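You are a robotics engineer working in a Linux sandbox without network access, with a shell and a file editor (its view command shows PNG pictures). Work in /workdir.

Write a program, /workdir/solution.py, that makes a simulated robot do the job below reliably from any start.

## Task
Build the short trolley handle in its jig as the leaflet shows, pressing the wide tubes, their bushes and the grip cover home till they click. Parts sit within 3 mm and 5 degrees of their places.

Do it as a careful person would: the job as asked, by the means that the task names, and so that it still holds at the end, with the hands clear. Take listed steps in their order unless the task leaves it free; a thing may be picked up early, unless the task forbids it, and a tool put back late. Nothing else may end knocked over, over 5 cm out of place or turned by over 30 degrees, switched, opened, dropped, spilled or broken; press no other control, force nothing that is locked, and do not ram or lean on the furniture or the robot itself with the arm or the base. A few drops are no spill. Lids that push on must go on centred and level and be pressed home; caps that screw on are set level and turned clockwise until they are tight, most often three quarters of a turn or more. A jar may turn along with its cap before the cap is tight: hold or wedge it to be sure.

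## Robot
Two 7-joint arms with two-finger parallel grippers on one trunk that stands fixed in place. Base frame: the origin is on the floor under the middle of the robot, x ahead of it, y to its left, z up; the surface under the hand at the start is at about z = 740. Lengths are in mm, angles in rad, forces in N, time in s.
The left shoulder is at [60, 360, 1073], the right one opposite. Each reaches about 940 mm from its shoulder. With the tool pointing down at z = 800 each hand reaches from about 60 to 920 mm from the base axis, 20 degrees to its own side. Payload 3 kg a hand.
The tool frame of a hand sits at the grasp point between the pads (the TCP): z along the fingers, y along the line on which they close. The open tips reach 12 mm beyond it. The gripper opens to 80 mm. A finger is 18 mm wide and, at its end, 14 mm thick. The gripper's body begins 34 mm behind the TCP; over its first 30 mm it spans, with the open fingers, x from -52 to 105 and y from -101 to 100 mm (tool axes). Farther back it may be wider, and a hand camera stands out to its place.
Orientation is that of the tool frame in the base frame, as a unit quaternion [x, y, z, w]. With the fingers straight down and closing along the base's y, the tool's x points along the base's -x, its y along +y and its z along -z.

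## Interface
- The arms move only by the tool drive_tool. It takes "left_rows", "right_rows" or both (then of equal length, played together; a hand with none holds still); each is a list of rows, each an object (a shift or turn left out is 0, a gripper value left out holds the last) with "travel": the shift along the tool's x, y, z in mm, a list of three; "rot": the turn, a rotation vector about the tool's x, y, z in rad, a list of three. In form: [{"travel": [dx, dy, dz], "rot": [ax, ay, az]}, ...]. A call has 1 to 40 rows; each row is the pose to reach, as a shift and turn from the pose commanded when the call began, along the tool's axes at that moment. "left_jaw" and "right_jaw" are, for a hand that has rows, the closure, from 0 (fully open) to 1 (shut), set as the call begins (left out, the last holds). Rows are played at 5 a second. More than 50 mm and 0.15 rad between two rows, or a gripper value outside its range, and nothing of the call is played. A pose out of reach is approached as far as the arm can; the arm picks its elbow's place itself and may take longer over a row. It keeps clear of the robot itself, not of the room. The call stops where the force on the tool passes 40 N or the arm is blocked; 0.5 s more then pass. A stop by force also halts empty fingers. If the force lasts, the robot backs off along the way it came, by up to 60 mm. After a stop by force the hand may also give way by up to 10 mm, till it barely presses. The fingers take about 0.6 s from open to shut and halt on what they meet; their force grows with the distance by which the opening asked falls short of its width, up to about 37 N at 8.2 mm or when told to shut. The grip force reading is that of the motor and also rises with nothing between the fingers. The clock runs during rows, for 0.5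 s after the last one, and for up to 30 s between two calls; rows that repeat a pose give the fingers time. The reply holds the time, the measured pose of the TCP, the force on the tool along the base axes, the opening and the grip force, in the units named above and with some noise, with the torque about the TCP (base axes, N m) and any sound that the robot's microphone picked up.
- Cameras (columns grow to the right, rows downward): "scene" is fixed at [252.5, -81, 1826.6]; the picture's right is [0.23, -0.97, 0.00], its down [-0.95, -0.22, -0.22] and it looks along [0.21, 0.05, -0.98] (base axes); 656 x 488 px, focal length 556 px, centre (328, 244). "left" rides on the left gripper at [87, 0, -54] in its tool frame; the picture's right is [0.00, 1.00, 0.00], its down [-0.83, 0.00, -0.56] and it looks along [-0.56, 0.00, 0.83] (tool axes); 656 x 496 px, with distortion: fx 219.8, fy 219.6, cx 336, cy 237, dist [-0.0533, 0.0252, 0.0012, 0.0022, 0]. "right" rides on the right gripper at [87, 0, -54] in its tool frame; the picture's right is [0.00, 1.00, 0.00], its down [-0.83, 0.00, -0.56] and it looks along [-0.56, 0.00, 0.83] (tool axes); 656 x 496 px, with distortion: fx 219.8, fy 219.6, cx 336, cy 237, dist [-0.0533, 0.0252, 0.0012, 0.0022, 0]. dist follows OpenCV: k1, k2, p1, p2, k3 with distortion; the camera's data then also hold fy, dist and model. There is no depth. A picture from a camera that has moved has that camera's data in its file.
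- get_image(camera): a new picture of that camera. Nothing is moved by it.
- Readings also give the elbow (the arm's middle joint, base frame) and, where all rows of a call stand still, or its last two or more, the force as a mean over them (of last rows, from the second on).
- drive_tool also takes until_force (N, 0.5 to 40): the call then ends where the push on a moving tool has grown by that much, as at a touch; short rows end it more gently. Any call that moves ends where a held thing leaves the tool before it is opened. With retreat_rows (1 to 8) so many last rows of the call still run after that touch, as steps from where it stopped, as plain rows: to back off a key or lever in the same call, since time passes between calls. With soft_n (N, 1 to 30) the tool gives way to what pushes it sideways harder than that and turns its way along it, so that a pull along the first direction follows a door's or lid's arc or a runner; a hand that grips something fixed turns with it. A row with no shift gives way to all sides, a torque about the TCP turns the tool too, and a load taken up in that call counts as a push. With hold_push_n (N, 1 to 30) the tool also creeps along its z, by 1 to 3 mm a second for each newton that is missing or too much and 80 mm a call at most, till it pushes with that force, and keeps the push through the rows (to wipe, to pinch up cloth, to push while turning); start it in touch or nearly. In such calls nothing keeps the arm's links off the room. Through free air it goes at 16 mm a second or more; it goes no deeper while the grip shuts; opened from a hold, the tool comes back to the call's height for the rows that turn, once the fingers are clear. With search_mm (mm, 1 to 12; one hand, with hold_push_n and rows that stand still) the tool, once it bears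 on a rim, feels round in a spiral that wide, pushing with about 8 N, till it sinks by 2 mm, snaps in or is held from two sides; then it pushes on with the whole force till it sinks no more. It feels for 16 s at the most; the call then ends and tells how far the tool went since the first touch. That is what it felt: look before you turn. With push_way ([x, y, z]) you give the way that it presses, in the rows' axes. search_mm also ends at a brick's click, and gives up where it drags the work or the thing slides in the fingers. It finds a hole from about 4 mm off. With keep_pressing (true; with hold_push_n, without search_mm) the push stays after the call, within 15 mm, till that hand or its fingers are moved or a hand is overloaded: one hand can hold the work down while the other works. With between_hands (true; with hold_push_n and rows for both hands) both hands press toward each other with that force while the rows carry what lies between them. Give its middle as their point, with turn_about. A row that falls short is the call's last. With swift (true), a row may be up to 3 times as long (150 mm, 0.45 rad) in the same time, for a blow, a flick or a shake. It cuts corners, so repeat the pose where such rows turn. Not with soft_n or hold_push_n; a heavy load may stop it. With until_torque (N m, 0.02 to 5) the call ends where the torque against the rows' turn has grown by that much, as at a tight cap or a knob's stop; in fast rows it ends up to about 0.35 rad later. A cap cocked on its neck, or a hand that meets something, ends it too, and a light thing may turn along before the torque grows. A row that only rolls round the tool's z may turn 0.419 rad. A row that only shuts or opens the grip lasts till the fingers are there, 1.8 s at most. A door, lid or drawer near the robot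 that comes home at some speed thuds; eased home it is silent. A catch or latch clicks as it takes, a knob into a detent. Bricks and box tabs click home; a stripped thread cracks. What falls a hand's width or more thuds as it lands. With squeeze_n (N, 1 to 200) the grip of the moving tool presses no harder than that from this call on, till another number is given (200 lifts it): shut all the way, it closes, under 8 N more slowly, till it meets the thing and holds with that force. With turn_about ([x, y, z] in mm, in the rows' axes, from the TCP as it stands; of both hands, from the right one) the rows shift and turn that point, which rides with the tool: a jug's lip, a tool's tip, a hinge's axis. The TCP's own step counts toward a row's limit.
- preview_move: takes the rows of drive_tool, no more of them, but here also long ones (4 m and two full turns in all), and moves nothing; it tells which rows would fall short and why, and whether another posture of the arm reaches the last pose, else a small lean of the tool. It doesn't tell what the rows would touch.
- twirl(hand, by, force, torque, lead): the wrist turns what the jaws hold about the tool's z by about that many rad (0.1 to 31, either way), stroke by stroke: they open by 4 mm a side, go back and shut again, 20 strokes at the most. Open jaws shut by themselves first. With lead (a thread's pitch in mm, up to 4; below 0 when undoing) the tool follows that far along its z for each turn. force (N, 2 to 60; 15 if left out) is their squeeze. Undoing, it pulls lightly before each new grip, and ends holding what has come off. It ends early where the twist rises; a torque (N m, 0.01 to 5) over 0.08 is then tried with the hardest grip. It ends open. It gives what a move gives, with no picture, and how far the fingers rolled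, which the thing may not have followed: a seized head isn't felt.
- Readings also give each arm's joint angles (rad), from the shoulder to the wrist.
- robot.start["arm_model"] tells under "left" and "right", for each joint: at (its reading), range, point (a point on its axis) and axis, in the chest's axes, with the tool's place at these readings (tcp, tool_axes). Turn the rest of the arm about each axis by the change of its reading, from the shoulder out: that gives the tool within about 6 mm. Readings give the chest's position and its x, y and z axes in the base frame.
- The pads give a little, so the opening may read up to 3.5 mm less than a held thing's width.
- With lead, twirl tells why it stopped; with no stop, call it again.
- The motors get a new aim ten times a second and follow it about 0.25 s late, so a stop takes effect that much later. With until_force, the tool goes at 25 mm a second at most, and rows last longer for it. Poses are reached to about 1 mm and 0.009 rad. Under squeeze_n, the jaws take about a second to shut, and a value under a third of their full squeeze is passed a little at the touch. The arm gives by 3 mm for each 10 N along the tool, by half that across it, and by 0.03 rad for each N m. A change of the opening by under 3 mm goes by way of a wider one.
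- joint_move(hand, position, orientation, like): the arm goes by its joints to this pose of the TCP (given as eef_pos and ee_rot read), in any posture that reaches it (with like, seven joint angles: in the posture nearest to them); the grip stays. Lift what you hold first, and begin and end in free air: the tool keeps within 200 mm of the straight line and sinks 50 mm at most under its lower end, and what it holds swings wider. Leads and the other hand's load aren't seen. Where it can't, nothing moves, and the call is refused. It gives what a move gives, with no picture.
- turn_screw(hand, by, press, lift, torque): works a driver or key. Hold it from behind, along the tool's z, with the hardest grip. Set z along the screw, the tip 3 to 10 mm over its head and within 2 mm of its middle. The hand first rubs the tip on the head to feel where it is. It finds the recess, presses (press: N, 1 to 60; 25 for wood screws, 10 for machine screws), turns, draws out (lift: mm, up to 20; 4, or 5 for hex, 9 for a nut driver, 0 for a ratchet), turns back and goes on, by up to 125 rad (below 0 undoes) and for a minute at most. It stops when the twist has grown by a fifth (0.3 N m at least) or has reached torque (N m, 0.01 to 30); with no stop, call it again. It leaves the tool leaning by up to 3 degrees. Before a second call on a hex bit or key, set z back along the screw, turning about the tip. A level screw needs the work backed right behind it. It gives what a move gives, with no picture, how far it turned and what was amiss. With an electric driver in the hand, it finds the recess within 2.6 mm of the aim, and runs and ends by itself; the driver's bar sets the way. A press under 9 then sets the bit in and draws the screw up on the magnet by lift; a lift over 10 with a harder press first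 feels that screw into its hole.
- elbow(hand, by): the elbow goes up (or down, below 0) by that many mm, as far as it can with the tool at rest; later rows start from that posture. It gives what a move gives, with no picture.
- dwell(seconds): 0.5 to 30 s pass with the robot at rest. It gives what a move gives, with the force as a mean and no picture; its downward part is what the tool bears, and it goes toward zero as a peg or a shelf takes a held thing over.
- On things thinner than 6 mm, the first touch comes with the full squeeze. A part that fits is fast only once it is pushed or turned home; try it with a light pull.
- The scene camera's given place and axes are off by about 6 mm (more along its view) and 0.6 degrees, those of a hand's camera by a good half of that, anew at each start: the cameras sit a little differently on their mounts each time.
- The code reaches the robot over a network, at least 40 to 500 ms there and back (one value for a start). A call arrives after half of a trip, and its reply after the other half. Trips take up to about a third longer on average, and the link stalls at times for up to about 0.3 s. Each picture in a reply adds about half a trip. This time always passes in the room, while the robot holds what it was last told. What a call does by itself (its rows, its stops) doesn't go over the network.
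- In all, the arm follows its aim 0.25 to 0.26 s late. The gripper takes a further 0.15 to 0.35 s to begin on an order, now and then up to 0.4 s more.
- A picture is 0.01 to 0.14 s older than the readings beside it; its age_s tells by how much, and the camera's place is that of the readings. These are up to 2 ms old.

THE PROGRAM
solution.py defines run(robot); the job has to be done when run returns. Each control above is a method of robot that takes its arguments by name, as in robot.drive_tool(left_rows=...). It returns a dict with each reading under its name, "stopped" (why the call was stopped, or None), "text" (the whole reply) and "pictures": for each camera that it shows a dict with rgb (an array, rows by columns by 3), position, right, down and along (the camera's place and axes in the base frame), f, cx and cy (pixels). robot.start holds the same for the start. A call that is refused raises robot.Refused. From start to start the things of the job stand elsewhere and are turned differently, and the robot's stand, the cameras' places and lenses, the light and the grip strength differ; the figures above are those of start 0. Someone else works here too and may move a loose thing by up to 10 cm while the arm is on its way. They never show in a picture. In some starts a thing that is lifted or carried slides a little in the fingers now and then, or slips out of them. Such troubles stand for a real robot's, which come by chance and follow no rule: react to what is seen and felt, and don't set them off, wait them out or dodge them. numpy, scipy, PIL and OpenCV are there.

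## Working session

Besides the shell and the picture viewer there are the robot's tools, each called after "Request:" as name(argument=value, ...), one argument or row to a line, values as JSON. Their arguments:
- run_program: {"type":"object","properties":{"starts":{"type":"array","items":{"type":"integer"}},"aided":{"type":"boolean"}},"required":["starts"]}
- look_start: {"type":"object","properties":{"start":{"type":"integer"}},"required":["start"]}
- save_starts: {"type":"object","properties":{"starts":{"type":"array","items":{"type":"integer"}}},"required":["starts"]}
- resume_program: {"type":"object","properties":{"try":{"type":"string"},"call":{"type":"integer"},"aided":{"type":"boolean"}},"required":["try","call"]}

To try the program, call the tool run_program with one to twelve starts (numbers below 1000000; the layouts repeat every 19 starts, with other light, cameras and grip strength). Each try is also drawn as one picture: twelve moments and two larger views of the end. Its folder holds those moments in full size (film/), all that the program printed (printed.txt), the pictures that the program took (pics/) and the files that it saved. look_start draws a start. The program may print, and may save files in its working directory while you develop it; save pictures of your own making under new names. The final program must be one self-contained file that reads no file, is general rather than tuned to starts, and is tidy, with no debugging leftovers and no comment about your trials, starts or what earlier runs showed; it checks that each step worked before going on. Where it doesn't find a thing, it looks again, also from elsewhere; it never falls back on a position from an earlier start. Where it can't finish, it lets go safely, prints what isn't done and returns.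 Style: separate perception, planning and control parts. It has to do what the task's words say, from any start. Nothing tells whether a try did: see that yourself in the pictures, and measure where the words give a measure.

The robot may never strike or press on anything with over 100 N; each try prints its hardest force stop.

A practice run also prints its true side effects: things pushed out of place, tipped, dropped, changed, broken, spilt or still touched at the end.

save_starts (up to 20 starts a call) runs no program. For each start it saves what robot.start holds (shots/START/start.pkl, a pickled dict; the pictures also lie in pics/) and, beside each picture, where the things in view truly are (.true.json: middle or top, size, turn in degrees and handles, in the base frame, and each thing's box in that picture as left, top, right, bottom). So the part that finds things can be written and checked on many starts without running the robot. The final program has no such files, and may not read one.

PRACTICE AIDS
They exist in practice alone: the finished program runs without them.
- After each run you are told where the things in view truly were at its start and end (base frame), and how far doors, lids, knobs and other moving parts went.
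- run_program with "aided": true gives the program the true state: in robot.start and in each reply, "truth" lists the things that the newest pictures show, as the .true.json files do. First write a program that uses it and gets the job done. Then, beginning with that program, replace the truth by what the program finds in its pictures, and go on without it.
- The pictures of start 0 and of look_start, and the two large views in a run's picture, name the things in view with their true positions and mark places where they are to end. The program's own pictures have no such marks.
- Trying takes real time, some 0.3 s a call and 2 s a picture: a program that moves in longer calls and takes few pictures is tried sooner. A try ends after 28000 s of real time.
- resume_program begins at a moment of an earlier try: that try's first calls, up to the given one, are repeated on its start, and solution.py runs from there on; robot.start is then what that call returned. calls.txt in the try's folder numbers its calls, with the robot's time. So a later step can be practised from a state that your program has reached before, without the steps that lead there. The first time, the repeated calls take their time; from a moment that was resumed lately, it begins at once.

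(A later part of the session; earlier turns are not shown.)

```bash
cd /workdir && cat src/40_arm.py src/50_plan.py
```

```text
# ======================================================================
# Planning: the arms
# ======================================================================

DOWN = pose(np.diag([-1.0, 1, -1]))


def aimed(position, yaw, pitch=0.0):
    """A tool pose with the fingers down, or swung by `pitch` toward the heading `yaw`."""
    return shift(*position) @ turn(Z * yaw) @ turn(-Y * pitch) @ DOWN


def lean_of(tool):
    """The rotation vector that swings the fingers from straight down to where they point."""
    axis = np.cross(-Z, tool[..., :3, 2])
    return axis * (np.arctan2(length(axis), -tool[..., 2, 2]) / (length(axis) + 1e-12))[..., None]


class Arm:
    """The joints of one arm."""

    def __init__(self, start, side):
        model = start["arm_model"][side]
        chest = pose(np.transpose(start["chest axes"]), start["chest position"])
        axes = np.array(model["axis"]) @ chest[:3, :3].T
        self.axes, self.pivots = axes / length(axes)[:, None], carry(chest, model["point"])
        self.rest, self.limits = np.array(model["at"]), np.transpose(model["range"])
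        self.rest_tool = chest @ pose(np.transpose(model["tool_axes"]), model["tcp"])
        self.shoulder = self.pivots[0]
        self.outward = np.sign(self.shoulder[1])
        rest_yaw = np.arctan2(-self.rest_tool[1, 0], -self.rest_tool[0, 0])
        self.easy_yaw = wrap(rest_yaw - self.bearing(self.rest_tool)
                             + self.axes[6, 2] * (self.limits[:, 6].mean() - self.rest[6]))

    def bearing(self, tool):
        return np.arctan2(tool[..., 1, 3] - self.shoulder[1], tool[..., 0, 3] - self.shoulder[0])

    def wrist_turn(self, tool):
        """About how far the last joint is from the middle of its range."""
        heading = Rotation.from_rotvec(-lean_of(tool)).apply(-tool[..., :3, 0])
        return wrap(np.arctan2(heading[..., 1], heading[..., 0]) - self.bearing(tool) - self.easy_yaw)

    def within_reach(self, tools):
        """A quick test that lets through all poses that can be reached, and a few more."""
        return length(tools[:, :3, 3] - 207 * tools[:, :3, 2] - self.shoulder) < 815

    def links(self, postures):
        """How each link is displaced from the posture of the arm's model, for many postures."""
        moves = np.tile(np.eye(4), (len(postures), 7, 1, 1))
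        turns = Rotation.from_rotvec(((postures - self.rest)[..., None] * self.axes).reshape(-1, 3))
        moves[..., :3, :3] = turns.as_matrix().reshape(-1, 7, 3, 3)
        moves[..., :3, 3] = self.pivots - np.einsum("njab,jb->nja", moves[..., :3, :3], self.pivots)
        for k in range(1, 7):
            moves[:, k] = moves[:, k - 1] @ moves[:, k]
        return moves

    def postures(self, tools):
        """Joint angles, with the elbow up, for many tool poses, and which of these are in reach."""
        tools = np.asarray(tools)
        q = np.tile(self.rest, (len(tools), 1))
        q[:, 0] += self.axes[0, 2] * (self.bearing(tools) - self.bearing(self.rest_tool))
        q[:, 6] = self.limits[:, 6].mean() + self.axes[6, 2] * self.wrist_turn(tools)
        low, high = self.limits[0] + JOINT_MARGIN, self.limits[1] - JOINT_MARGIN
        low[3] = STRAIGHT_ELBOW
        for _ in range(24):
            q = np.clip(q, low, high)
            links = self.links(q)
            reached = links[:, 6] @ self.rest_tool
            axes = np.einsum("njab,jb->nja", links[..., :3, :3], self.axes)
            pivots = np.einsum("njab,jb->nja", links[..., :3, :3], self.pivots) + links[..., :3, 3]
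            miss = np.c_[(tools - reached)[:, :3, 3] / 300,
                         Rotation.from_matrix(tools[:, :3, :3] @ reached[:, :3, :3].swapaxes(1, 2)).as_rotvec()]
            slopes = np.concatenate([np.cross(axes, reached[:, None, :3, 3] - pivots) / 300, axes], 2)
            for _ in range(2):
                normal = slopes.swapaxes(1, 2) @ slopes + 2e-4 * np.eye(6)
                step = (slopes @ np.linalg.solve(normal, miss[..., None]))[..., 0]
                slopes = slopes * ~((q <= low) & (step < 0) | (q >= high) & (step > 0))[..., None]
            if np.abs(step).max() < 1e-3:
                break
            q = q + step * np.minimum(1, 0.35 / (np.abs(step).max(1, keepdims=True) + 1e-9))
        return q, length(miss) < 0.004

    def underside(self, postures):
        """Points on the lower side of the wrist and the forearm, for many postures."""
        links = self.links(postures)
        elbow, wrist, flange = (carry(links[:, k], self.pivots[k:k + 1]) for k in (3, 5, 6))
        across = 60 * (links[:, None, 5, :3, :3] @ self.axes[5])
        balls = [flange, wrist, wrist + across, wrist - across, *(wrist + (elbow - wrist) * s for s in (0.2, 0.4, 0.6))]
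        ways = np.array([-Z, X - Z, -X - Z, Y - Z, -Y - Z])
        return np.hstack([ball + WRIST_RADIUS * ways / length(ways)[:, None] for ball in balls])

    def between(self, start, goal, shares):
        """Tool poses on the way from start to goal, turning the way that the wrist allows."""
        ends = [np.r_[T[:3, 3], lean_of(T), self.wrist_turn(T) + self.bearing(T) + self.easy_yaw]
                for T in (start, goal)]
        stages = ends[0] + np.outer(shares, ends[1] - ends[0])
        return np.array([twist(s) @ turn(Z * s[6]) @ DOWN for s in stages])

    def line(self, start, goal, stride):
        """Rows for a straight move, `stride` mm apart at the most."""
        coarse = self.between(start, goal, np.linspace(0, 1, 9))
        swing = 8 * max(angle_between(a, b) for a, b in zip(coarse, coarse[1:]))
        count = int(max(length(goal[:3, 3] - start[:3, 3]) / stride, swing / ROW_TURN)) + 1
        return self.between(start, goal, np.arange(1, count + 1) / count)


# ======================================================================
# Planning: room, ways, viewpoints and grasps
# ======================================================================

def hand_hull():
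    """Points on the shut hand: x, y, z, the way it moves on opening, its side margin's number, its margin below."""
    groups = [([Block((18, 14), (-5.5, 12), at=(0, 7 * side))], 4, side, 0, 1) for side in BOTH]
    groups += [([Block((22, 17), (-34, -5), at=(0, 18.5 * side))], 6, side, 1, 2) for side in BOTH]
    groups += [([Block((40, 206), (-115, -34), 10), Block((25, 34), (-88, -45), at=(-40, 0))], 10, 0, 3, 4),
               ([Block((50, 190), (-160, -115), 20), cylinder(90, (-160, -108))], 14, 0, 3, 5),
               ([Block((34, 28), (-86, -48), at=(95, 0)), Block((60, 16), (-104, -68), at=(52, 0))], 14, 0, 5, 10)]
    return np.array([[*point, *rest] for blocks, step, *rest in groups for b in blocks for point in b.skin(step)])


HULL = hand_hull()
PADS = HULL[(HULL[:, 4] == 0) & (HULL[:, 2] > 11.9)]
CORNERS = HULL[ConvexHull(HULL[:, :3]).vertices]


class Terrain:
    """The height of everything on the table, spread sideways by each of a few margins."""

    CELL, LOW, SIZE = 2.0, np.array([150.0, -800.0]), np.array([540, 860])
    MARGINS = (0, 2, 4, 6, 8, 12, 16, 20, 24, 30)
    TIGHTNESS = (np.inf, 3.0, 1.5, 0.5, 0.2)

    def __init__(self, world, *but, floor=TABLE):
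        points = np.vstack([world.clutter, *(thing.skin(1.8) for thing in world.things(*but))])
        tops = [np.full(self.SIZE, floor, np.float32)]
        np.maximum.at(tops[0], self.cells(points), points[:, 2].astype(np.float32))
        for more in np.diff(self.MARGINS):
            width = 2 * int(more / self.CELL) + 1
            tops.append(cv2.dilate(tops[-1], cv2.getStructuringElement(cv2.MORPH_ELLIPSE, (width, width))))
        self.tops = np.array(tops)

    def cells(self, points):
        cells = np.clip((points[..., :2] - self.LOW) / self.CELL, 0, self.SIZE - 1).astype(int)
        return cells[..., 0], cells[..., 1]

    def depth(self, points, margin):
        """How far the deepest of the points lies under the tops, for each set of points."""
        return (self.tops[(np.minimum(margin, len(self.tops) - 1), *self.cells(points))] - points[..., 2]).max(-1)

    @staticmethod
    def hull_at(tools, openings, hull):
        spread = np.multiply.outer(np.broadcast_to(openings, len(tools)) / 2, hull[:, 3])
        return carry(tools, hull[:, :3]) + spread[..., None] * tools[:, None, :3, 1] - hull[:, 5:] * Z

    def hand_depth(self, tools, openings, margin=0, hull=HULL):
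        return self.depth(self.hull_at(tools, openings, hull), hull[:, 4].astype(int) + margin)

    def tightness(self, tools, openings):
        """A cost for how near the hand comes to anything; infinite where it touches."""
        points, costs = self.hull_at(tools, openings, HULL), np.zeros(len(tools))
        for margin, cost in enumerate(self.TIGHTNESS):
            free = np.flatnonzero(costs == 0)
            costs[free[self.depth(points[free], HULL[:, 4].astype(int) + margin) > 0]] = cost
        return costs


def lift_needed(hand, terrain, tools):
    """By how much each pose must rise for hand, arm and load to travel well clear of everything."""
    depths = [terrain.hand_depth(tools, hand.opening, 5),
              terrain.depth(hand.arm.underside(hand.arm.postures(tools)[0]), 9),
              *(terrain.depth(carry(tools @ inverse(hand.grasp), held.shape.skin(8)), 5) for held in hand.held())]
    return np.max(depths, 0) + HEADROOM


def clear_over(hand, terrain, tool):
    return shift(z=max(lift_needed(hand, terrain, tool[None])[0], 0)) @ tool


def route(hand, terrain, goal):
    """The corners of a clear way that ends at the goal, or as near above it as is clear."""
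    start, goal = clear_over(hand, terrain, hand.aim), clear_over(hand, terrain, goal)
    way = hand.arm.between(start, goal, np.linspace(0, 1, 3 * len(hand.arm.line(start, goal, 40))))
    lifts = lift_needed(hand, terrain, way)
    height = np.max(way[:, 2, 3] + lifts, where=lifts > 1, initial=0)
    corners = [hand.aim, at_height(start, max(height, start[2, 3])), at_height(goal, max(height, goal[2, 3])), goal]
    return [b for a, b in zip(corners, corners[1:]) if np.abs(a - b).max() > 1e-6] or [goal]


def strain(hand, terrain, tools, openings, lift=0.0):
    """A cost for each pose of this hand; infinite where it touches, or can't reach it or rise from it."""
    arm, costs = hand.arm, np.full(len(tools), np.inf)
    near = np.flatnonzero(arm.within_reach(tools))
    costs[near] = terrain.tightness(tools[near], np.broadcast_to(openings, len(tools))[near])
    for rise in {0.0, lift}:
        free = np.flatnonzero(np.isfinite(costs))
        if len(free):
            postures, reached = arm.postures(shift(z=rise) @ tools[free])
            spare = np.minimum(postures - arm.limits[0], arm.limits[1] - postures).min(1)
            spare = np.minimum(spare, postures[:, 3] - STRAIGHT_ELBOW + 0.1)
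            reached &= terrain.depth(arm.underside(postures), 8) < -5
            costs[free] += np.where(reached, 2 * np.maximum(0.4 - spare, 0), np.inf)
    for failed in hand.failures:
        costs += 3 * np.exp(-np.sum(((tools - failed) / [0.25, 0.25, 0.25, 20]) ** 2, (1, 2)))
    return costs + awkwardness(arm, tools)


def awkwardness(arm, tools):
    lean = np.arccos(np.clip(-tools[:, 2, 2], -1, 1))
    across = np.maximum(-arm.outward * tools[:, 1, 3], 0)
    return 1.5 * lean ** 2 + 0.05 * arm.wrist_turn(tools) ** 2 + (across / 300) ** 2


def outlooks(hand, terrain, target, distance, count, taken=()):
    """Clear tool poses from which the camera sees the target, as unlike each other as may be."""
    tools, ranges = [], []
    for yaw, pitch, aside, more in lattice(np.arange(0, 360, 30) * DEG, np.array([-15, 0, 18]) * DEG,
                                           (-0.5, 0, 0.5), (0, 50, 120)):
        tool = aimed((0, 0, 0), yaw, pitch)
        ray = np.array([aside, -0.3, 1])
        tools.append(shift(*target - carry(tool @ hand.mount, ray / length(ray) * (distance + more))) @ tool)
        ranges.append(more)
    tools, ranges = np.array(tools), np.array(ranges)
    costs = strain(hand, terrain, tools, hand.opening) + ranges / 50
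    usable = np.isfinite(costs) & (terrain.hand_depth(tools, hand.opening, 5) < -HEADROOM) & (tools[:, 0, 3] > 330)
    tools, costs = tools[usable], costs[usable]

    def aspect(poses):
        sight = (poses @ hand.mount)[:, :3, 3] - target
        return np.c_[sight / length(sight)[:, None], 0.4 * poses[:, :2, 1]]

    chosen = []
    for _ in range(min(count, len(tools))):
        others = np.array([*taken, *chosen] or [hand.tool])
        unlike = length(aspect(tools)[:, None] - aspect(others)).min(1)
        worth = np.minimum(unlike, 0.75) if len(taken) + len(chosen) else -unlike
        chosen.append(tools[np.argmax(worth - 0.25 * costs)])
    chosen.sort(key=hand.arm.wrist_turn)
    turns = [abs(hand.arm.wrist_turn(tool) - hand.arm.wrist_turn(hand.tool)) for tool in chosen]
    return chosen[::-1] if chosen and turns[-1] < turns[0] else chosen


PITCHES = np.array([0, 6, -6, 13, -13, 24, -24, 35, -35, 45, -45]) * DEG
PAD = lattice(np.linspace(-8, 8, 9), [0], np.linspace(-4.5, 11, 8))
PAD_BORDER = lattice(np.linspace(-11, 11, 7), [0], np.linspace(-7.5, 13, 7))


@dataclass
class Grasps:
    """Tool poses in a part's frame, with the part's width between the pads and a cost for each."""

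    poses: np.ndarray
    widths: np.ndarray
    costs: np.ndarray


def pinch(shape, poses, axis):
    """Centres poses that close along an axis of the shape. Gives them, the widths, and where the pads bear."""
    border, rest = carry(poses, PAD_BORDER), np.arange(3) != axis
    met = np.array([np.all(np.abs(border - b.centre)[..., rest] <= b.half[rest], -1).any(1) for b in shape.blocks]).T
    faces = [side * np.max(np.where(met, [side * b.centre[axis] + b.half[axis] for b in shape.blocks], -99), 1)
             for side in BOTH]
    poses[:, axis, 3] = np.mean(faces, 0)
    pad, bearing = carry(poses, PAD), []
    for side, face in zip(BOTH, faces):
        pad[..., axis] = (face - 0.3 * side)[:, None]
        bearing.append(shape.holds(pad.reshape(-1, 3)).reshape(pad.shape[:2]) >= 0)
    return poses, faces[0] - faces[1], bearing[0] & bearing[1]


def grasps_of(thing):
    """The ways of taking the thing from above between flat or round sides."""
    shape, found = thing.shape, []
    upright = shape.round and abs(thing.pose[2, 2]) > 0.9
    spins = np.arange(0, 180, 22.5) * DEG if upright else [shape.round * np.arctan2(*thing.pose[2, 1::-1])]
    for spin, axis in itertools.product(spins, [1] if shape.round else range(3)):
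        part = thing.pose @ turn(Z * spin)
        if abs(part[2, axis]) > 0.6 or shape.size[axis] > FULL_OPENING - 20:
            continue
        steps = np.clip(shape.size / 20, 1.5, 9)
        counts = np.where((np.arange(3) == axis) | (np.arange(3) == 0) & upright, 0, (shape.size / 2 + 8) // steps)
        spots = carry(part, shape.centre + steps * lattice(*(np.arange(-n, n + 1) for n in counts)))
        closing = part[:3, axis]
        down = (closing[2] * closing - Z) / length(closing[:2])
        turns = np.array([np.transpose([np.cross(side * closing, down), side * closing, down]) @ turn(Y * pitch)[:3, :3]
                          for side in BOTH for pitch in PITCHES])
        turns = np.repeat(turns, len(spots), 0)
        tools = stack(turns, np.resize(spots, (len(turns), 3)) - turns @ PAD.mean(0))
        sunk = TABLE + TIP_GAP - Terrain.hull_at(tools, shape.size[axis] + SLACKS[-1], PADS)[..., 2].min(1)
        tools[:, :3, 3] += np.maximum(sunk, 0)[:, None] * down / down[2]
        poses, widths, bearing = pinch(shape, inverse(part) @ tools[sunk < 2.5], axis)
        found.append((turn(Z * spin) @ poses, widths, bearing))
    if not found:
        return Grasps(np.zeros((0, 4, 4)), np.zeros(0), np.zeros(0))
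    poses, widths, bearing = map(np.concatenate, zip(*found))
    area = bearing.sum(1)
    off_middle = np.abs(bearing @ PAD[:, 0]) / np.maximum(area, 1)
    overhang = length((poses[:, :3, 3] - shape.balance) * [1, 1, 0.15])
    costs = 3 * (1 - area / max(area.max(initial=0), 1)) + off_middle / 3 + overhang / 15
    firm = area > 0.3 * area.max(initial=0)
    return Grasps(poses[firm], widths[firm], costs[firm])


@dataclass
class Plan:
    """A part's way from where it lies to where it is let go."""

    hand: object
    thing: Thing
    grasp: np.ndarray       # the tool's pose in the part's frame
    width: float
    opening: float
    goal: np.ndarray        # the part's pose when it is let go
    cost: float
    step: Step = None       # the step that it completes, if the goal is the part's seat


def cost_of(plan):
    return plan.cost if plan else 30.0


class Planner:
    """Chooses a hand, a grasp and a goal for one part. Given `holder`, that hand has it already."""

    def __init__(self, world, hands, thing, holder=None):
        self.world, self.thing, self.holder = world, thing, holder
        self.hands = [holder] if holder else hands
        self.after = Terrain(world, thing)
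        self.before = self.after if holder else Terrain(world)
        self.grasps = (Grasps(holder.grasp[None], np.array([holder.opening]), np.zeros(1)) if holder
                       else grasps_of(thing))
        self.picks = thing.pose @ self.grasps.poses
        self.usable = np.flatnonzero(
            bool(holder) | (self.before.hand_depth(self.picks, self.grasps.widths + SLACKS[-1], 0, PADS) < 0))
        self.takings = {hand: np.full((len(self.picks), len(SLACKS)), np.nan) for hand in self.hands}

    def taking(self, hand, grasps):
        """The cost of taking the part with each of these grasps and each slack of the fingers."""
        costs = self.takings[hand]
        new = np.unique(grasps[np.isnan(costs[grasps, 0])])
        for k, slack in enumerate(SLACKS if len(new) else ()):
            costs[new, k] = 0 if self.holder else k * 0.3 + strain(
                hand, self.before, self.picks[new], self.grasps.widths[new] + slack, 130)
        return costs[grasps]

    def choose(self, grasps, goals, costs, step=None):
        """The cheapest plan among pairs of a grasp's number and a goal, or None."""
        ends, openings = goals @ self.grasps.poses[grasps], self.grasps.widths[grasps] + SLACKS[-1]
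        options = np.flatnonzero(ends[:, 2, 2] < -np.cos(MOST_LEAN))
        options = np.concatenate([some[self.after.hand_depth(ends[some], openings[some], 0, PADS) < 0]
                                  for some in np.array_split(options, len(options) // 5000 + 1)])
        best, lift = None, step.entry + 2 * HEADROOM if step else 80
        for hand in self.hands:
            near = options[hand.arm.within_reach(ends[options]) & hand.arm.within_reach(self.picks[grasps[options]])]
            if not len(near):
                continue
            own = self.grasps.costs[grasps] + costs
            least = own[near] + awkwardness(hand.arm, ends[near])
            least += 0 if self.holder else awkwardness(hand.arm, self.picks[grasps[near]])
            order = np.argsort(least)
            for batch in np.array_split(order, len(order) // 200 + 1):
                if best and least[batch[0]] > best.cost - 0.3:
                    break
                some = near[batch]
                some = some[np.isfinite(self.taking(hand, grasps[some]).min(1))]
                if not len(some):
                    continue
                taking = self.taking(hand, grasps[some])
                total = own[some] + taking.min(1) + strain(hand, self.after, ends[some], openings[some], lift)
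                k, option = total.argmin(), some[total.argmin()]
                if total[k] < (best.cost if best else np.inf):
                    width = self.grasps.widths[grasps[option]]
                    best = Plan(hand, self.thing, self.grasps.poses[grasps[option]], width,
                                width + SLACKS[taking[k].argmin()], goals[option], total[k], step)
        return best

    def to_seat(self, step):
        """A plan that takes the part straight to its seat."""
        shape, seat = self.thing.shape, self.world.frame @ step.seat
        spins = np.array([0, 30, -30, 90] if shape.round else [0]) * DEG
        ways = [(rise, spin, S) for rise in np.unique(np.linspace(0, step.drop, 5))
                for spin in spins for S in shape.symmetries]
        goals = np.array([shift(z=rise) @ seat @ turn(Z * spin) @ S for rise, spin, S in ways])
        costs = np.array([rise / (step.drop + 1) + 0.5 * abs(spin) for rise, spin, _ in ways])
        grasps, chosen = lattice(self.usable, np.arange(len(ways))).T
        goals = goals[chosen]
        if shape.round:
            closing = self.grasps.poses[grasps, :3, 1]
            back = Rotation.from_rotvec(np.outer(np.arctan2(closing[:, 0], closing[:, 1]), Z)).as_matrix()
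            goals = goals @ stack(back, 0 * closing)
        return self.choose(grasps, goals, costs[chosen], step)

    def free_spots(self):
        """Places on the table with much room round them, easy to reach and not far from the part."""
        free = ndimage.distance_transform_edt(self.after.tops[2, ::4, ::4] < TABLE + 1) * 4 * Terrain.CELL
        final = Terrain(self.world.supposing(len(STEPS), self.world.loose), self.thing)
        low = ndimage.distance_transform_edt(final.tops[2, ::4, ::4] < TABLE + 50) * 4 * Terrain.CELL
        places = Terrain.LOW + 4 * Terrain.CELL * lattice(*map(np.arange, free.shape))
        room = np.minimum(free.ravel(), self.world.inland(places) - 30)
        reach = np.min([np.abs(length(places - hand.arm.shoulder[:2]) - 560) for hand in self.hands], 0)
        worth = (np.minimum(room, self.thing.shape.radius + 50) + 0.6 * np.minimum(low.ravel(), 140)
                 - np.maximum(reach - 110, 0) - 0.08 * length(places - self.thing.centre[:2]))
        spots = []
        for _ in range(4):
            spots.append(places[worth.argmax()])
            worth[length(places - spots[-1]) < 90] = -np.inf
        return spots

    def to_table(self, rest):
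        """A plan that sets the part down on a free place, so that it comes to lie in this rest."""
        shape, size = self.thing.shape, np.abs(rest[:3, :3]) @ self.thing.shape.size
        tilt = 0.45 * np.arctan2(size[:2].min(), size[2])
        pitches = np.array([aimed((0, 0, 0), 0, pitch) for pitch in np.union1d(PITCHES, np.arange(-50, 51, 5) * DEG)])
        grasps, chosen = lattice(self.usable, np.arange(len(pitches))).T
        parts = pitches[chosen] @ np.linalg.inv(self.grasps.poses)[grasps]
        if shape.round:
            off = np.abs(np.arcsin(np.minimum(np.abs(parts[:, 2, 2]), 1)) - np.arcsin(round(rest[2, 2])))
        else:
            ups = np.array([(rest @ S)[2, :3] for S in shape.symmetries])
            off = np.arccos(np.clip((parts[:, 2, :3] @ ups.T).max(1), -1, 1))
        grasps, parts, off = grasps[off < tilt], parts[off < tilt], off[off < tilt]
        parts[:, :2, 3] -= carry(parts, [shape.centre])[:, 0, :2]
        parts[:, 2, 3] += TABLE - carry(parts, shape.corners)[..., 2].min(1)
        order = np.argsort(self.grasps.costs[grasps] + 20 * off)
        lowest = Terrain.hull_at(parts @ self.grasps.poses[grasps], self.grasps.widths[grasps], CORNERS)[..., 2].min(1)
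        order = order[lowest[order] > TABLE][:1500]
        takings = np.min([self.taking(hand, grasps[order]).min(1) for hand in self.hands], 0)
        total = takings + self.grasps.costs[grasps[order]] + 20 * off[order]
        order = order[np.argsort(total)[:min(np.isfinite(total).sum(), 40)]]
        if not len(order):
            return None
        places = [(rank, shift(*spot) @ turn(Z * yaw)) for rank, spot in enumerate(self.free_spots())
                  for yaw in np.arange(0, 360, 30) * DEG]
        goals = np.concatenate([place @ parts[order] for _, place in places])
        costs = np.concatenate([20 * off[order] + 0.3 * rank for rank, _ in places])
        clear = self.after.depth(carry(goals, shape.skin(12)), 6) < 0.5
        return self.choose(np.tile(grasps[order], len(places))[clear], goals[clear], costs[clear])


def onward_cost(world, hands, plan, done):
    """What it would cost to take the part to its seat from where the plan sets it down."""
    moved = Thing(plan.thing.shape, plan.goal)
    then = world.supposing(done, [moved, *(other for other in world.loose if other is not plan.thing)])
    return 1 + cost_of(Planner(then, hands, moved).to_seat(STEPS[done]))


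def plan_part(world, hands, part, holder=None):
    """The next move for the part whose turn it is: to its seat, or first to where it is better to take."""
    done, planner = len(world.built), Planner(world, hands, part, holder)
    plans = [planner.to_seat(STEPS[done])]
    if cost_of(plans[0]) > AWKWARD:
        for detour in filter(None, map(planner.to_table, part.shape.rests)):
            detour.cost += onward_cost(world, hands, detour, done)
            plans.append(detour)
    log('options', *[p and round(p.cost, 1) for p in plans])  # DEV
    return min(filter(None, plans), key=cost_of, default=None)


def plan_rescue(world, hands, part):
    """A move away from the jig for a part that the handle would wall in before its turn, or None."""
    turns = {step.shape: k for k, step in enumerate(STEPS)}
    done, (x, y, _) = turns[part.shape], np.abs(carry(inverse(world.frame), part.centre))
    if np.hypot(max(x - 95, 0), y) > 150 or done == len(world.built):
        return None
    then = world.supposing(done, [other for other in world.loose if other is part or turns[other.shape] > done])
    later = cost_of(Planner(then, hands, part).to_seat(STEPS[done]))
    if later < AWKWARD:
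        return None
    rest = max(part.shape.rests, key=lambda T: max((T @ S)[2, :3] @ part.pose[2, :3] for S in part.shape.symmetries))
    plan = Planner(world, hands, part).to_table(rest)
    log('rescue', part, later, cost_of(plan))  # DEV
    return plan if plan and plan.cost + onward_cost(then, hands, plan, done) < later else None
```

```bash
cd /workdir && cat src/60_control.py src/70_task.py
```

```text
# ======================================================================
# Control: one hand
# ======================================================================

class Trouble(Exception):
    """A step did not go as planned."""


class Hand:
    """Drives one arm in the base frame and keeps its readings."""

    def __init__(self, robot, side):
        self.robot, self.side, self.arm = robot, side, Arm(robot.start, side)
        self.other = None
        self.load, self.grasp, self.width = None, None, 0.0     # the held shape, the tool's pose in its frame
        self.drops = []                                         # places at which a load has left the fingers
        self.failures = []                                      # tool poses that led to trouble
        self.clicks = 0
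        self.read(robot.start)
        self.aim = self.tool                                    # the pose last commanded, as far as known
        self.mount = inverse(self.tool) @ camera_pose(robot.start["pictures"][side])
        self.given_mount = self.mount  # DEV
        self.home = aimed((360, 520 * self.arm.outward, 1040), 0)

    def read(self, reply):
        own = {key[len(self.side) + 1:]: value for key, value in reply.items() if key.startswith(self.side)}
        self.tool = pose(Rotation.from_quat(own["ee_rot"]).as_matrix(), own["eef_pos"])
        self.force = np.array(own.get("mean force", own["ft_force"]))
        self.opening = own["grip_width"]
        if self.load and self.opening < 0.4 * self.width:
            self.drops.append(self.held()[0].centre)
            self.load = None

    def held(self):
        """The part in the fingers, if any, as a list."""
        return [Thing(self.load, self.tool @ inverse(self.grasp), False)] if self.load else []

    def drive(self, poses, opening=None, **options):
        """Plays the poses as one call. True if a touch ended it."""
        steps = [untwist(inverse(self.aim) @ T) for T in poses]
        options[f"{self.side}_rows"] = [{"travel": s[:3].tolist(), "rot": s[3:].tolist()} for s in steps]
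        if opening is not None:
            options[f"{self.side}_jaw"] = float(np.clip(1 - opening / FULL_OPENING, 0, 1))
        loads, reply = (self.load, self.other.load), self.robot.drive_tool(**options)
        self.read(reply)
        self.other.read(reply)
        self.clicks += any(sound in str(reply.get("heard")) for sound in ("snap", "click"))
        stop = reply["stopped"] or ""
        short = any("out of reach" in key for key in reply) and length(self.tool[:3, 3] - poses[-1][:3, 3]) > 4
        self.aim = poses[-1]
        if stop or short or "soft_n" in options:
            same = angle_between(self.aim, self.tool) < 0.7 * DEG
            self.aim = pose((self.aim if same else self.tool)[:3, :3], self.tool[:3, 3])
        elif length(self.force) < 3.5:
            self.trust_reading(AIM_FILTER)
        trace(self, poses, options, reply)  # DEV
        if loads != (self.load, self.other.load):
            raise Trouble("the part slipped out of the fingers")
        if stop and "as much as was asked" not in stop:
            raise Trouble(stop)
        if short and not stop:
            raise Trouble("a pose was out of reach")
        return bool(stop)

    def trust_reading(self, share):
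        self.aim = self.aim @ twist(share * untwist(inverse(self.aim) @ self.tool))

    def follow(self, poses, **options):
        """Plays any number of poses. True if a touch ended the move."""
        poses = list(poses)
        while poses:
            count = next((k for k, T in enumerate(poses[:40]) if angle_between(self.aim, T) > 2.2), 40)
            if self.drive(poses[:count], **options):
                return True
            poses = poses[count:]
        return False

    def move(self, goal, stride=40.0, **options):
        return self.follow(self.arm.line(self.aim, goal, stride), **options)

    def travel(self, corners, **options):
        """Goes along straight lines through the corners, and comes to rest at each."""
        stride = 30 if self.load else 42
        self.follow([row for start, corner in zip([self.aim, *corners], corners)
                     for row in (*self.arm.line(start, corner, stride), corner)], **options)

    def settle(self, goal, points=np.zeros((1, 3))):
        """Goes to a near goal, and corrects till these points of the tool frame are where they should be."""
        self.follow([*self.arm.line(self.aim, goal, 15), goal])
        for tolerance in (0.35, 0.4, 0.45, 0.5, 0.6, 0.7):
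            if length((carry(self.tool, points) - carry(goal, points)) * [1, 1, 0.4]).max() < tolerance:
                break
            self.trust_reading(0.5)
            self.drive([goal])

    def grip(self, shape, grasp, width):
        """Shuts the fingers. True if they hold something of the expected width."""
        self.drive([self.aim], opening=0)
        if abs(self.opening - width + 0.8) < 2.2:
            self.load, self.grasp, self.width = shape, grasp, width
        return self.load is not None

    def release(self, opening):
        self.load = None
        self.drive([self.aim], opening=opening)

    def look(self):
        return View(self.robot.get_image(camera=self.side)["pictures"][self.side], self)


# ======================================================================
# Control: the job
# ======================================================================

PROBES = 1.6 * np.array([(0, 0), (1, 0), (-1, 0), (0, 1), (0, -1), (2, 0), (-2, 0), (1, 1), (-1, -1), (1, -1), (-1, 1)])


class Builder:
    """Builds the handle, one checked move after the other."""

    def __init__(self, robot):
        self.world = World()
        self.hands = left, right = [Hand(robot, side) for side in ("left", "right")]
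        left.other, right.other = right, left

    # ---- moving about and looking ----

    def terrain(self):
        return Terrain(self.world, floor=self.world.floor)

    def park(self, hand):
        if length(hand.tool[:3, 3] - hand.home[:3, 3]) > 60:
            hand.travel(route(hand, self.terrain(), hand.home))

    def go(self, hand, goal):
        """Takes the hand to the goal, or as near above it as is clear."""
        self.park(hand.other)
        hand.travel(route(hand, self.terrain(), goal))

    def look(self, hand):
        view = hand.look()
        self.world.audit(view, hand.held() + hand.other.held())
        return view

    def look_round(self, hand, target, distance, count, taken=()):
        views = []
        for tool in outlooks(hand, self.terrain(), target, distance, count, taken):
            self.go(hand, tool)
            views.append(self.look(hand))
        return views

    def scan(self, hand, shift_by=(0, 0, 0)):
        """Views of this hand's side of the table."""
        middle = self.world.jig.centre + shift_by
        return [view for ahead, aside, count in ((0, 0, 4), (200, 80, 2), (70, 330, 3))
                for view in self.look_round(hand, middle + [ahead, aside * hand.arm.outward, 0], 350, count)]

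    def survey(self):
        """Finds the jig, calibrates the cameras on it, and takes stock of the table."""
        world, views = self.world, []
        for aside, hand in itertools.product((100, 350), self.hands):
            if not world.jig:
                self.go(hand, aimed((600, aside * hand.arm.outward, 1030), -20 * DEG * hand.arm.outward, -10 * DEG))
                views.append(hand.look())
                world.find_jig(views)
        if not world.jig:
            raise Trouble("the jig is not to be seen")
        log('jig', world.jig)  # DEV
        views += [view for hand in self.hands for view in self.scan(hand)]
        calibrate(self.hands, views, world.jig, [], reaches=(12, 9, 5, 2.5, 1.5))
        log('cal', world.jig, *[untwist(inverse(h.given_mount) @ h.mount) * [1, 1, 1, 57.3, 57.3, 57.3] for h in self.hands])  # DEV
        world.take_stock(views)
        views += [view for hand in self.hands[::-1] for view in self.look_round(hand, world.jig.centre, 160, 4)]
        calibrate(self.hands, views, world.jig, world.things(world.jig), reaches=(4, 2.5, 1.5, 1.5))
        log('cal', world.jig, *[untwist(inverse(h.given_mount) @ h.mount) * [1, 1, 1, 57.3, 57.3, 57.3] for h in self.hands])  # DEV
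        world.frame = world.jig.pose

    def search(self, needed):
        """Looks for the missing parts: round the places from which they went, and for a needed one everywhere."""
        world = self.world
        for hand in self.hands:
            world.clues, hand.drops = world.clues + hand.drops, []
        while world.clues:
            place = np.array([*world.clues.pop()[:2], TABLE])
            if any(map(world.missing, PARTS)):
                hand = min(self.hands, key=lambda hand: length(hand.arm.shoulder - place))
                world.discover(Finder(self.look_round(hand, place, 260, 4), place, (200, 200)), any_pose=True)
        if not any(part.shape is needed for part in world.loose):
            views = [view for hand in self.hands for view in self.scan(hand)]
            world.discover(Finder(views, *WORK_AREA), any_pose=True)

    # ---- handling parts ----

    def pick(self, plan):
        hand, part, expected = plan.hand, plan.thing, plan.thing.pose
        views = self.look_round(hand, part.centre, 190, 1, [shift(z=40) @ part.pose @ plan.grasp])
        if views and not self.world.update(part, views):
            raise Trouble("the part is not where it was")
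        hand.release(plan.opening)
        self.go(hand, part.pose @ plan.grasp)
        near = at_height(part.pose @ plan.grasp, part.skin(20)[:, 2].max() + 24)
        if hand.move(near, 10, until_force=6):
            raise Trouble("the hand met something on its way down")
        hand.settle(near)
        if not self.world.update(part, [*views, self.look(hand)]):
            raise Trouble("the part is not where it was")
        goal = part.pose @ plan.grasp
        if length((goal - expected @ plan.grasp)[:3, 3]) > 4 or angle_between(part.pose, expected) > 6 * DEG:
            raise Trouble("the part lies otherwise than it seemed")
        hand.failures.append(goal)
        hand.settle(at_height(goal, near[2, 3] - 6))
        if hand.move(goal, 5, until_force=5):
            raise Trouble("the fingers met something")
        hand.settle(goal)
        miss = untwist(inverse(goal) @ hand.tool) * [1, 0, 1, 0, 1, 0]
        self.world.loose.remove(part)
        if not hand.grip(part.shape, plan.grasp @ twist(miss), plan.width):
            self.let_go(hand, plan.opening, part.centre)
            raise Trouble("the fingers did not get the part")
        if hand.move(shift(z=24) @ hand.aim, 6, until_force=15):
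            self.let_go(hand, plan.opening, part.centre)
            raise Trouble("the part is caught")
        hand.failures.pop()

    def let_go(self, hand, opening, place):
        hand.release(opening)
        self.world.clues.append(place)

    def bring(self, plan):
        """Carries the part to above its goal and looks how it sits in the fingers."""
        hand = plan.hand
        self.go(hand, plan.goal @ hand.grasp)
        hand.grasp = measure_grasp(hand, self.look(hand))
        if length((hand.grasp - plan.grasp)[:3, 3]) > 3 or angle_between(hand.grasp, plan.grasp) > 4 * DEG:
            raise Trouble("the part has slid in the fingers")

    def set_down(self, plan):
        hand = plan.hand
        goal = plan.goal @ hand.grasp
        hand.move(shift(z=-3) @ goal, 5, until_force=3)
        if hand.tool[2, 3] > goal[2, 3] + 5:
            hand.failures.append(goal)
            raise Trouble("the place on the table is not free")
        self.let_go(hand, hand.width + SLACKS[-1], hand.held()[0].centre)

    def insert(self, plan):
        """Feels the part into its seat, presses it home and lets go."""
        hand, step, seated = plan.hand, plan.step, self.world.seated(plan.step)

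        def height():
            return hand.held()[0].centre[2] - seated.centre[2]

        def lower(to, force):
            hand.move(shift(z=to - height()) @ hand.aim, 3, until_force=force, soft_n=2)

        end, clicks = carry(plan.goal, step.shape.centre)[2] - seated.centre[2], hand.clicks
        home = shift(z=-end) @ plan.goal @ hand.grasp
        ends = carry(inverse(home) @ seated.pose, np.outer(BOTH, X) * step.shape.high[0] * 0.8)
        sideways = np.array([np.cross(Z, home[:3, 1]), home[:3, 1]])
        if hand.move(shift(z=step.entry + 6) @ home, 6, until_force=4):
            raise Trouble("the part met something above its seat")
        for offset in PROBES @ sideways:
            hand.settle(shift(*offset[:2], step.entry + 3) @ home, ends)
            lower(end - 1, 3)
            for force in (6, 10):
                if end + 2 < height() < step.entry - 4:
                    lower(end - 1, force)
            log('probe', offset[:2], 'height', height() - end, 'at', carry(hand.tool, ends).mean(0) - seated.pose[:3, 3], 'clicks', hand.clicks - clicks)  # DEV
            if height() < end + 2 or hand.clicks > clicks:
                break
            hand.move(shift(z=step.entry + 3 - height()) @ hand.aim, 6)
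        else:
            raise Trouble("the part does not go in")
        for force in (step.press, 2 * step.press) if step.press else ():
            hand.move(shift(z=-0.7 * force) @ hand.aim, 1.5, until_force=force)
            if hand.clicks > clicks:
                break
        log('pressed', height() - end, 'clicks', hand.clicks - clicks)  # DEV
        if step.clicks and hand.clicks == clicks:
            raise Trouble("the part does not click")
        hand.release(hand.width + SLACKS[-1])

    def confirm(self, plan):
        """Looks whether the part sits in its place, and how the handle now stands."""
        hand, world, part = plan.hand, self.world, self.world.seated(plan.step)
        world.built.append(part)
        self.go(hand, shift(z=40) @ hand.aim)
        views = [self.look(hand), *self.look_round(hand, part.centre, 170, 1, [hand.tool])]
        world.measure_handle(views)
        seen = refit(part, views, world.things(part), reaches=(4, 2.5, 1.5))
        log('confirm', seen, seen.centre - part.centre, part.shape.turn_between(seen.pose, part.pose) / DEG, likeness(part, views, world.things(part)))  # DEV
        if seen.merit < 0.15 or length(seen.centre - part.centre) > 4:
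            world.built.pop()
            world.clues.append(part.centre)
            raise Trouble("the part does not sit in its place")

    # ---- the steps ----

    def next_plan(self, step):
        world, hands = self.world, self.hands
        for hand in hands:
            for part in hand.held():
                if part.shape is step.shape:
                    return plan_part(world, hands, part, hand)
                return min(map(Planner(world, hands, part, hand).to_table, part.shape.rests), key=cost_of)
        self.search(step.shape)
        rescues = (plan_rescue(world, hands, part) for part in world.loose)
        return next(filter(None, rescues), None) or min(
            (plan_part(world, hands, part) for part in world.loose if part.shape is step.shape),
            key=cost_of, default=None)

    def advance(self, step):
        """Makes one move toward the end of the step."""
        plan = self.next_plan(step)
        if not plan:
            raise Trouble("the part is not to be found, or not to be got at")
        log('PLAN', plan.hand.side, plan.thing, 'cost', plan.cost, 'w', plan.width, plan.opening, plan.thing.pose @ plan.grasp, '->', 'seat' if plan.step else 'aside', plan.goal @ plan.grasp)  # DEV
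        if not plan.hand.load:
            self.pick(plan)
        self.bring(plan)
        if plan.step:
            self.insert(plan)
            self.confirm(plan)
        else:
            self.set_down(plan)

    def build(self):
        self.survey()
        for done, step in enumerate(STEPS):
            for _ in range(ATTEMPTS):
                try:
                    self.advance(step)
                except Trouble as trouble:
                    print(f"{step.shape.name}: {trouble}")
                if len(self.world.built) > done:
                    break
            else:
                raise Trouble(f"the {step.shape.name} could not be fitted")

    def withdraw(self):
        """Puts down what is still held, and takes the hands away."""
        for hand in self.hands:
            self.park(hand)


def run(robot):
    builder = Builder(robot)
    try:
        builder.build()
    except (Trouble, robot.Refused) as trouble:
        print(f"Giving up: {trouble}")
    builder.withdraw()
    left = [step.shape.name for step in STEPS[len(builder.world.built):]]
    print("Not fitted: " + ", ".join(left) if left else "The handle is built.")
```

```bash
cd /workdir && cat dev/rec.py dev/fmt.py dev/lib.py dev/truth.py dev/pics.py dev/t9.py dev/t10.py dev/t7.py
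```

```text
# ---- development recorder ----
import pickle as _pickle, time as _time, traceback as _tb, builtins as _bi
_LOG = []; REC = None
def log(*a): _LOG.append(f"{len(REC.log) - 1 if REC else 0:4d} " + ' '.join(map(fmt, a)))
def print(*a):
    log('PRINT', *a)
    if sum('PRINT' in l for l in _LOG) < 7 or str(a[0]).startswith(('Giving', 'The handle')): _bi.print(len(REC.log) - 1, str(a[0])[:70])
def trace(hand, poses, options, reply):
    o = {k: (round(v, 2) if isinstance(v, float) else v) for k, v in options.items() if 'rows' not in k}
    ex = {k[:24]: v for k, v in reply.items() if 'reach' in k or k == 'heard'}
    log('   .', f"{reply['clock']:.0f}s", hand.side[0], len(poses), hand.tool, 'e', (hand.tool - poses[-1])[:3, 3].round(1), 'F', hand.force.round(1), 'w', hand.opening, o or '', (reply['stopped'] or '')[:70].replace('the force on the tool changed by as mu', 'TOUCH'), ex or '')
class _Rec:
    def __init__(s, robot):
        s.r = robot; s.start = robot.start; s.Refused = robot.Refused; s.log = []; s.t = 0
        s.log.append(('start', {}, s.strip(robot.start)))
    def strip(s, r):
        r = dict(r)
        for c, p in (r.get('pictures') or {}).items(): cv2.imwrite(f'v_{len(s.log):04d}_{c}.png', np.asarray(p['rgb'], np.uint8)[..., ::-1])
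        if r.get('pictures'): r['pictures'] = {c: {k: v for k, v in p.items() if k != 'rgb'} for c, p in r['pictures'].items()}
        return r
    def __getattr__(s, name):
        def call(**kw):
            t = _time.time()
            if len(s.log) > CALL_LIMIT: raise RuntimeError('too many calls')
            try: r = getattr(s.r, name)(**kw)
            except s.Refused as e:
                s.log.append((name, kw, str(e))); raise
            s.t += _time.time() - t; s.log.append((name, kw, s.strip(r)))
            if name == 'get_image': log('   . look', kw['camera'])
            return r
        return call
CALL_LIMIT = 1100
_run = run
def run(robot):
    global REC
    REC = r = _Rec(robot); t = _time.time()
    try: _run(r)
    except Exception: log(_tb.format_exc()); _bi.print(_tb.format_exc()[-700:])
    finally:
        open('log.txt', 'w').write('\n'.join(_LOG) + '\n')
        _pickle.dump(r.log, open('rec.pkl', 'wb')); _bi.print(f'{len(r.log)} calls, real {_time.time()-t:.0f} s, robot {r.t:.0f} s, cpu {_time.process_time():.0f} s')


# ---- development log ----
np.set_printoptions(precision=2, suppress=True, linewidth=170)
def fmt(a):
    if isinstance(a, Thing):
        up = a.pose[2, :3]; yaw = np.arctan2(a.pose[1, 0], a.pose[0, 0]) / DEG
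        return f"<{a.shape.name} {a.centre.round(1)} yaw {yaw:.1f}" + ('' if up[2] > .99999 else f" up {up.round(2)}") + ('' if a.level else ' free') + f" m {a.merit:.2f} {np.array(getattr(a, 'note', ()))}>"
    if isinstance(a, np.ndarray) and a.shape == (4, 4):
        h = -a[:3, 0] if a[2, 2] < 0 else a[:3, 0]
        return f"T({a[:3, 3].round(1)} yaw {np.arctan2(h[1], h[0]) / DEG:.1f} pitch {np.arcsin(np.clip(h[2], -1, 1)) / DEG:.1f} roll {np.arcsin(np.clip(a[2, 1], -1, 1)) / DEG:.1f})"
    if isinstance(a, (float, np.floating)): return f'{a:.2f}'
    return str(a)
import glob,pickle,json,sys,time,os
os.environ.setdefault('OMP_NUM_THREADS','1'); os.environ.setdefault('OPENBLAS_NUM_THREADS','1')
from PIL import Image
for f in sorted(glob.glob('/workdir/src/*.py')): exec(compile(open(f).read(),f,'exec'))
np.set_printoptions(precision=2, suppress=True, linewidth=170)
def load_rec(d):
    return pickle.load(open(f'{d}/rec.pkl','rb'))
def with_rgb(d,k,r):
    if isinstance(r,dict) and r.get('pictures'):
        r=dict(r); r['pictures']={c:dict(p,rgb=np.array(Image.open(f'{d}/v_{k:04d}_{c}.png').convert('RGB'))) for c,p in r['pictures'].items()}
    return r
class Dummy: pass
def load_views(d,lo=0,hi=10**9):
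    """hands, views (with .call, .truth)"""
    log=load_rec(d); rb=Dummy(); rb.start=log[0][2]
    H={s:Hand(rb,s) for s in('left','right')}; H['left'].other,H['right'].other=H['right'],H['left']
    views=[]
    for k,(name,kw,r) in enumerate(log):
        if not isinstance(r,dict): continue
        if 'left_eef_pos' in r:
            for h in H.values(): h.read(r)
        if name=='get_image' and kw['camera'] in H and lo<=k<=hi:
            v=View(with_rgb(d,k,r)['pictures'][kw['camera']],H[kw['camera']]); v.call=k; v.truth=r.get('truth') or []; views.append(v)
    return H,views
SHAPES={s.name:s for s in globals().values() if isinstance(s,Shape)}
def true_things(views):
    out=[]
    for v in views:
        for t in v.truth:
            if not any(t['name']==o['name'] and length(np.subtract(t['centre'],o['centre']))<5 for o in out): out.append(t)
    return out
def true_pose(t):
    s=SHAPES[t['name']]
    return shift(t['centre'][0],t['centre'][1],t['foot_top_z'][0])@turn(Z*t['yaw']*DEG)
def overlay(view,bodies,s=3,g=0.6,crop=True,screens=(),pad=40):
    """bodies in base frame"""
    C=inverse(view.camera); bodies=[(sh,C@T) for sh,T in bodies]; screens=[(sh,C@T) for sh,T in screens]
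    im=cv2.resize((255*(view.rgb/255.)**g).astype(np.uint8),None,fx=s,fy=s,interpolation=cv2.INTER_CUBIC); allp=[]
    for i,(sh,T) in enumerate(bodies):
        e=Edges(view,sh,T,bodies[:i]+bodies[i+1:]+list(screens))
        if not len(e.points): continue
        px=(view.pixels(carry(T,e.points))+.5)*s-.5; allp.append(px)
        for u,v in px: cv2.circle(im,(int(round(u*8)),int(round(v*8))),6,(255,0,0),-1,cv2.LINE_AA,3)
    if crop and allp:
        a=np.vstack(allp); lo=np.maximum(a.min(0)-pad,0).astype(int); hi=(a.max(0)+pad).astype(int); im=im[lo[1]:hi[1],lo[0]:hi[0]]
    elif crop: im=im[:20,:20]
    return np.ascontiguousarray(im)
def label(im,t):
    im=np.ascontiguousarray(im); cv2.putText(im,str(t),(3,16),0,.55,(255,255,0),2); return im
def pack(ims,W=1960,out='/workdir/pics/m.png'):
    rows=[[]]
    for im in ims:
        im=im[:,:W]
        if im.ndim==2: im=np.dstack([im]*3)
        if sum(i.shape[1] for i in rows[-1])+im.shape[1]>W: rows.append([])
        rows[-1].append(im.astype(np.uint8))
    R=[]
    for r in rows:
        H=max(i.shape[0] for i in r); R.append(np.hstack([np.pad(i,((0,H-i.shape[0]),(0,0),(0,0))) for i in r]))
    W=max(a.shape[1] for a in R)
    Image.fromarray(np.vstack([np.pad(a,((0,0),(0,W-a.shape[1]),(0,0))) for a in R])).save(out)
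exec(open('/workdir/dev/fmt.py').read())
LOG=[]
def log(*a):
    LOG.append(' '.join(map(fmt,a)))
    if os.environ.get('V'): print(LOG[-1])
import re
def run_mounts(d,H):
    """sets the mounts as the run calibrated them; gives the jig pose"""
    l=[l for l in open(f'{d}/log.txt') if ' cal <' in l][-1]
    a=[np.array(x.split(),float) for x in re.findall(r'\[([-\d\. e]+)\]',l)]
    for h,x in zip(H.values(),a[1:]): h.mount=h.given_mount@twist(x[:6]/[1,1,1,57.3,57.3,57.3])
    return shift(*a[0][:2],TABLE)@turn(Z*float(l.split('yaw')[1].split()[0])*DEG)
def true_scene(d,views):
    tt=true_things(views); things=[Thing(SHAPES[t['name']],true_pose(t)) for t in tt if t['name'] in SHAPES and t['tilt']==0 and t['name']!='leaflet']
    return things+[Thing(JIG,pickle.load(open('/workdir/keep/cal0.pkl','rb'))[int(d.split('start')[1])%19][1])]
def show_mount(h): return untwist(inverse(h.given_mount)@h.mount)*[1,1,1,57.3,57.3,57.3]
import pickle,sys
d=sys.argv[1]; lo,hi=int(sys.argv[2]),int(sys.argv[3]); last=None
for k,(n,kw,r) in enumerate(pickle.load(open(f'{d}/rec.pkl','rb'))):
    if lo<=k<=hi and isinstance(r,dict) and r.get('truth'):
        s=' | '.join(f"{t['name'].split()[-1]} {[int(c) for c in t['centre']]} y{t['yaw']:.0f} t{t['tilt']}" for t in r['truth'] if any(a in t['name'] for a in sys.argv[4:]))
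        if s!=last: print(k,s)
        last=s
exec(open('/workdir/dev/lib.py').read())
d=sys.argv[1]; ims=[]
for k in sys.argv[2:]:
    f=glob.glob(f'{d}/v_{int(k):04d}_*.png')[0]; ims.append(label((255*(np.array(Image.open(f).convert('RGB'))/255.)**.7).astype(np.uint8),f.split('/')[-1]))
pack(ims,W=1970)
exec(open('/workdir/dev/lib.py').read())
cv2.setNumThreads(1)
def load_world(s):
    rec=load_rec(f'keep/sv/{s}'); rb=Dummy(); rb.start=rec[0][2]
    H={k:Hand(rb,k) for k in('left','right')}
    things,clutter,sides,mounts=pickle.load(open(f'keep/sv/{s}/world.pkl','rb'))
    W=World(); W.clutter,W.sides=clutter,sides
    for n,T,l in things:
        t=Thing(SHAPES[n],T,l); (W.loose if t.shape in PARTS else W.fixtures).append(t)
        if t.shape is JIG: W.jig=t; W.frame=T
    return W,list(H.values())
if __name__=='__main__':
  for s in map(int,sys.argv[1:]):
    W,hands=load_world(s); out=[]; t00=time.time()
    for step in STEPS:
        t0=time.time()
        plans=[p for t in W.loose if t.shape is step.shape for p in [Planner(W,hands,t).to_seat(step)] if p]
        if not plans:
            c=[t for t in W.loose if t.shape is step.shape]
            out.append(f'NONE:{step.shape.name}'+(fmt(c[0]) if c else 'missing')); 
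            if c: W.loose.remove(c[0])
        else:
            p=min(plans,key=lambda p:p.cost); W.loose.remove(p.thing)
            if os.environ.get('V'): print(step.shape.name,p.hand.side,'%.1f'%p.cost,p.width,p.opening,fmt(p.thing.pose@p.grasp),fmt(p.goal@p.grasp),p.grasp[:3,3],'%.1fs'%(time.time()-t0))
            out.append(f'{p.hand.side[0]}{p.cost:.1f}')
        W.built.append(Thing(step.shape,W.frame@step.seat))
    print(s,'%.0fs'%(time.time()-t00),*out,flush=True)
exec(open('/workdir/dev/lib.py').read())
for d in sys.argv[1:]:
    last=int([l for l in open(f'{d}/log.txt') if ' cal <' in l][-1].split()[0])
    H,views=load_views(d,0,last); J=run_mounts(d,H); hands=list(H.values())
    things=true_scene(d,views); true=[t.pose for t in things]; t0=time.time()
    calibrate(hands,views,things[-1:],things,reaches=(4,2.5,1.5,1.5)); print('jig ',(things[-1].pose-true[-1])[:2,3],*map(show_mount,hands))
    marks=[t for t in things if not t.shape.round and t.shape is not NARROW_TUBE]
    calibrate(hands,views,marks,things,reaches=(4,2.5,1.5,1.5)); print('all ',(things[-1].pose-true[-1])[:2,3],*map(show_mount,hands),'%.0fs'%(time.time()-t0))
    print('   ',*[f"{t.shape.name.split()[-1]}{(t.pose-T)[:2,3].round(1)}" for t,T in zip(things,true) if t in marks])
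    print('   ',*[(refit(things[-1],[v],things[:-1],reaches=(4,2.5,1.5)).pose-true[-1])[:2,3].round(1) for v in views[-8:]])
    pickle.dump({k:h.mount for k,h in H.items()},open(f'{d}/mounts.pkl','wb'))
    calibrate(hands,views[:-8],marks,things,reaches=(4,2.5,1.5,1.5)); print('far ',(things[-1].pose-true[-1])[:2,3],*map(show_mount,hands))
    calibrate(hands,views[-8:],marks,things,reaches=(4,2.5,1.5,1.5)); print('near',(things[-1].pose-true[-1])[:2,3],*map(show_mount,hands))
exec(open('/workdir/dev/lib.py').read())
cv2.setNumThreads(1)
cal=pickle.load(open('keep/cal0.pkl','rb'))
for s in map(int,sys.argv[1:]):
    t0=time.time(); H,views=load_views(f'keep/sv/{s}'); _,J,tt=cal[s]
    W=World(); W.find_jig(views[:8]); m=W.jig.merit; calibrate(list(H.values()),views,W.jig,[],reaches=(12,9,5,2.5,1.5))
    W.take_stock(views)
    def d(t): return min([length(t.centre-o['centre']) for o in tt if o['name']==t.shape.name]+[length(t.pose[:3,3]-J[:3,3]) if t.shape is JIG else 999])
    print(s,'%.0fs'%(time.time()-t0),' '.join(f"{t.shape.name.split()[0][:3]+t.shape.name.split()[-1][:2]}:{d(t):.1f}/{t.merit*100:.0f}"+('' if t.pose[2,2]>.99 else '^') for t in W.things() if t.shape is not LEAFLET and (t.merit<.56 or d(t)>2.5 or t.pose[2,2]<.99)),'MISSING' *any(W.missing(q.shape) for q in STEPS),len(W.clutter),flush=True)
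    pickle.dump(([(t.shape.name,t.pose,t.level) for t in W.things()],W.clutter,W.sides,{k:h.mount for k,h in H.items()}),open(f'keep/sv/{s}/world.pkl','wb'))
```

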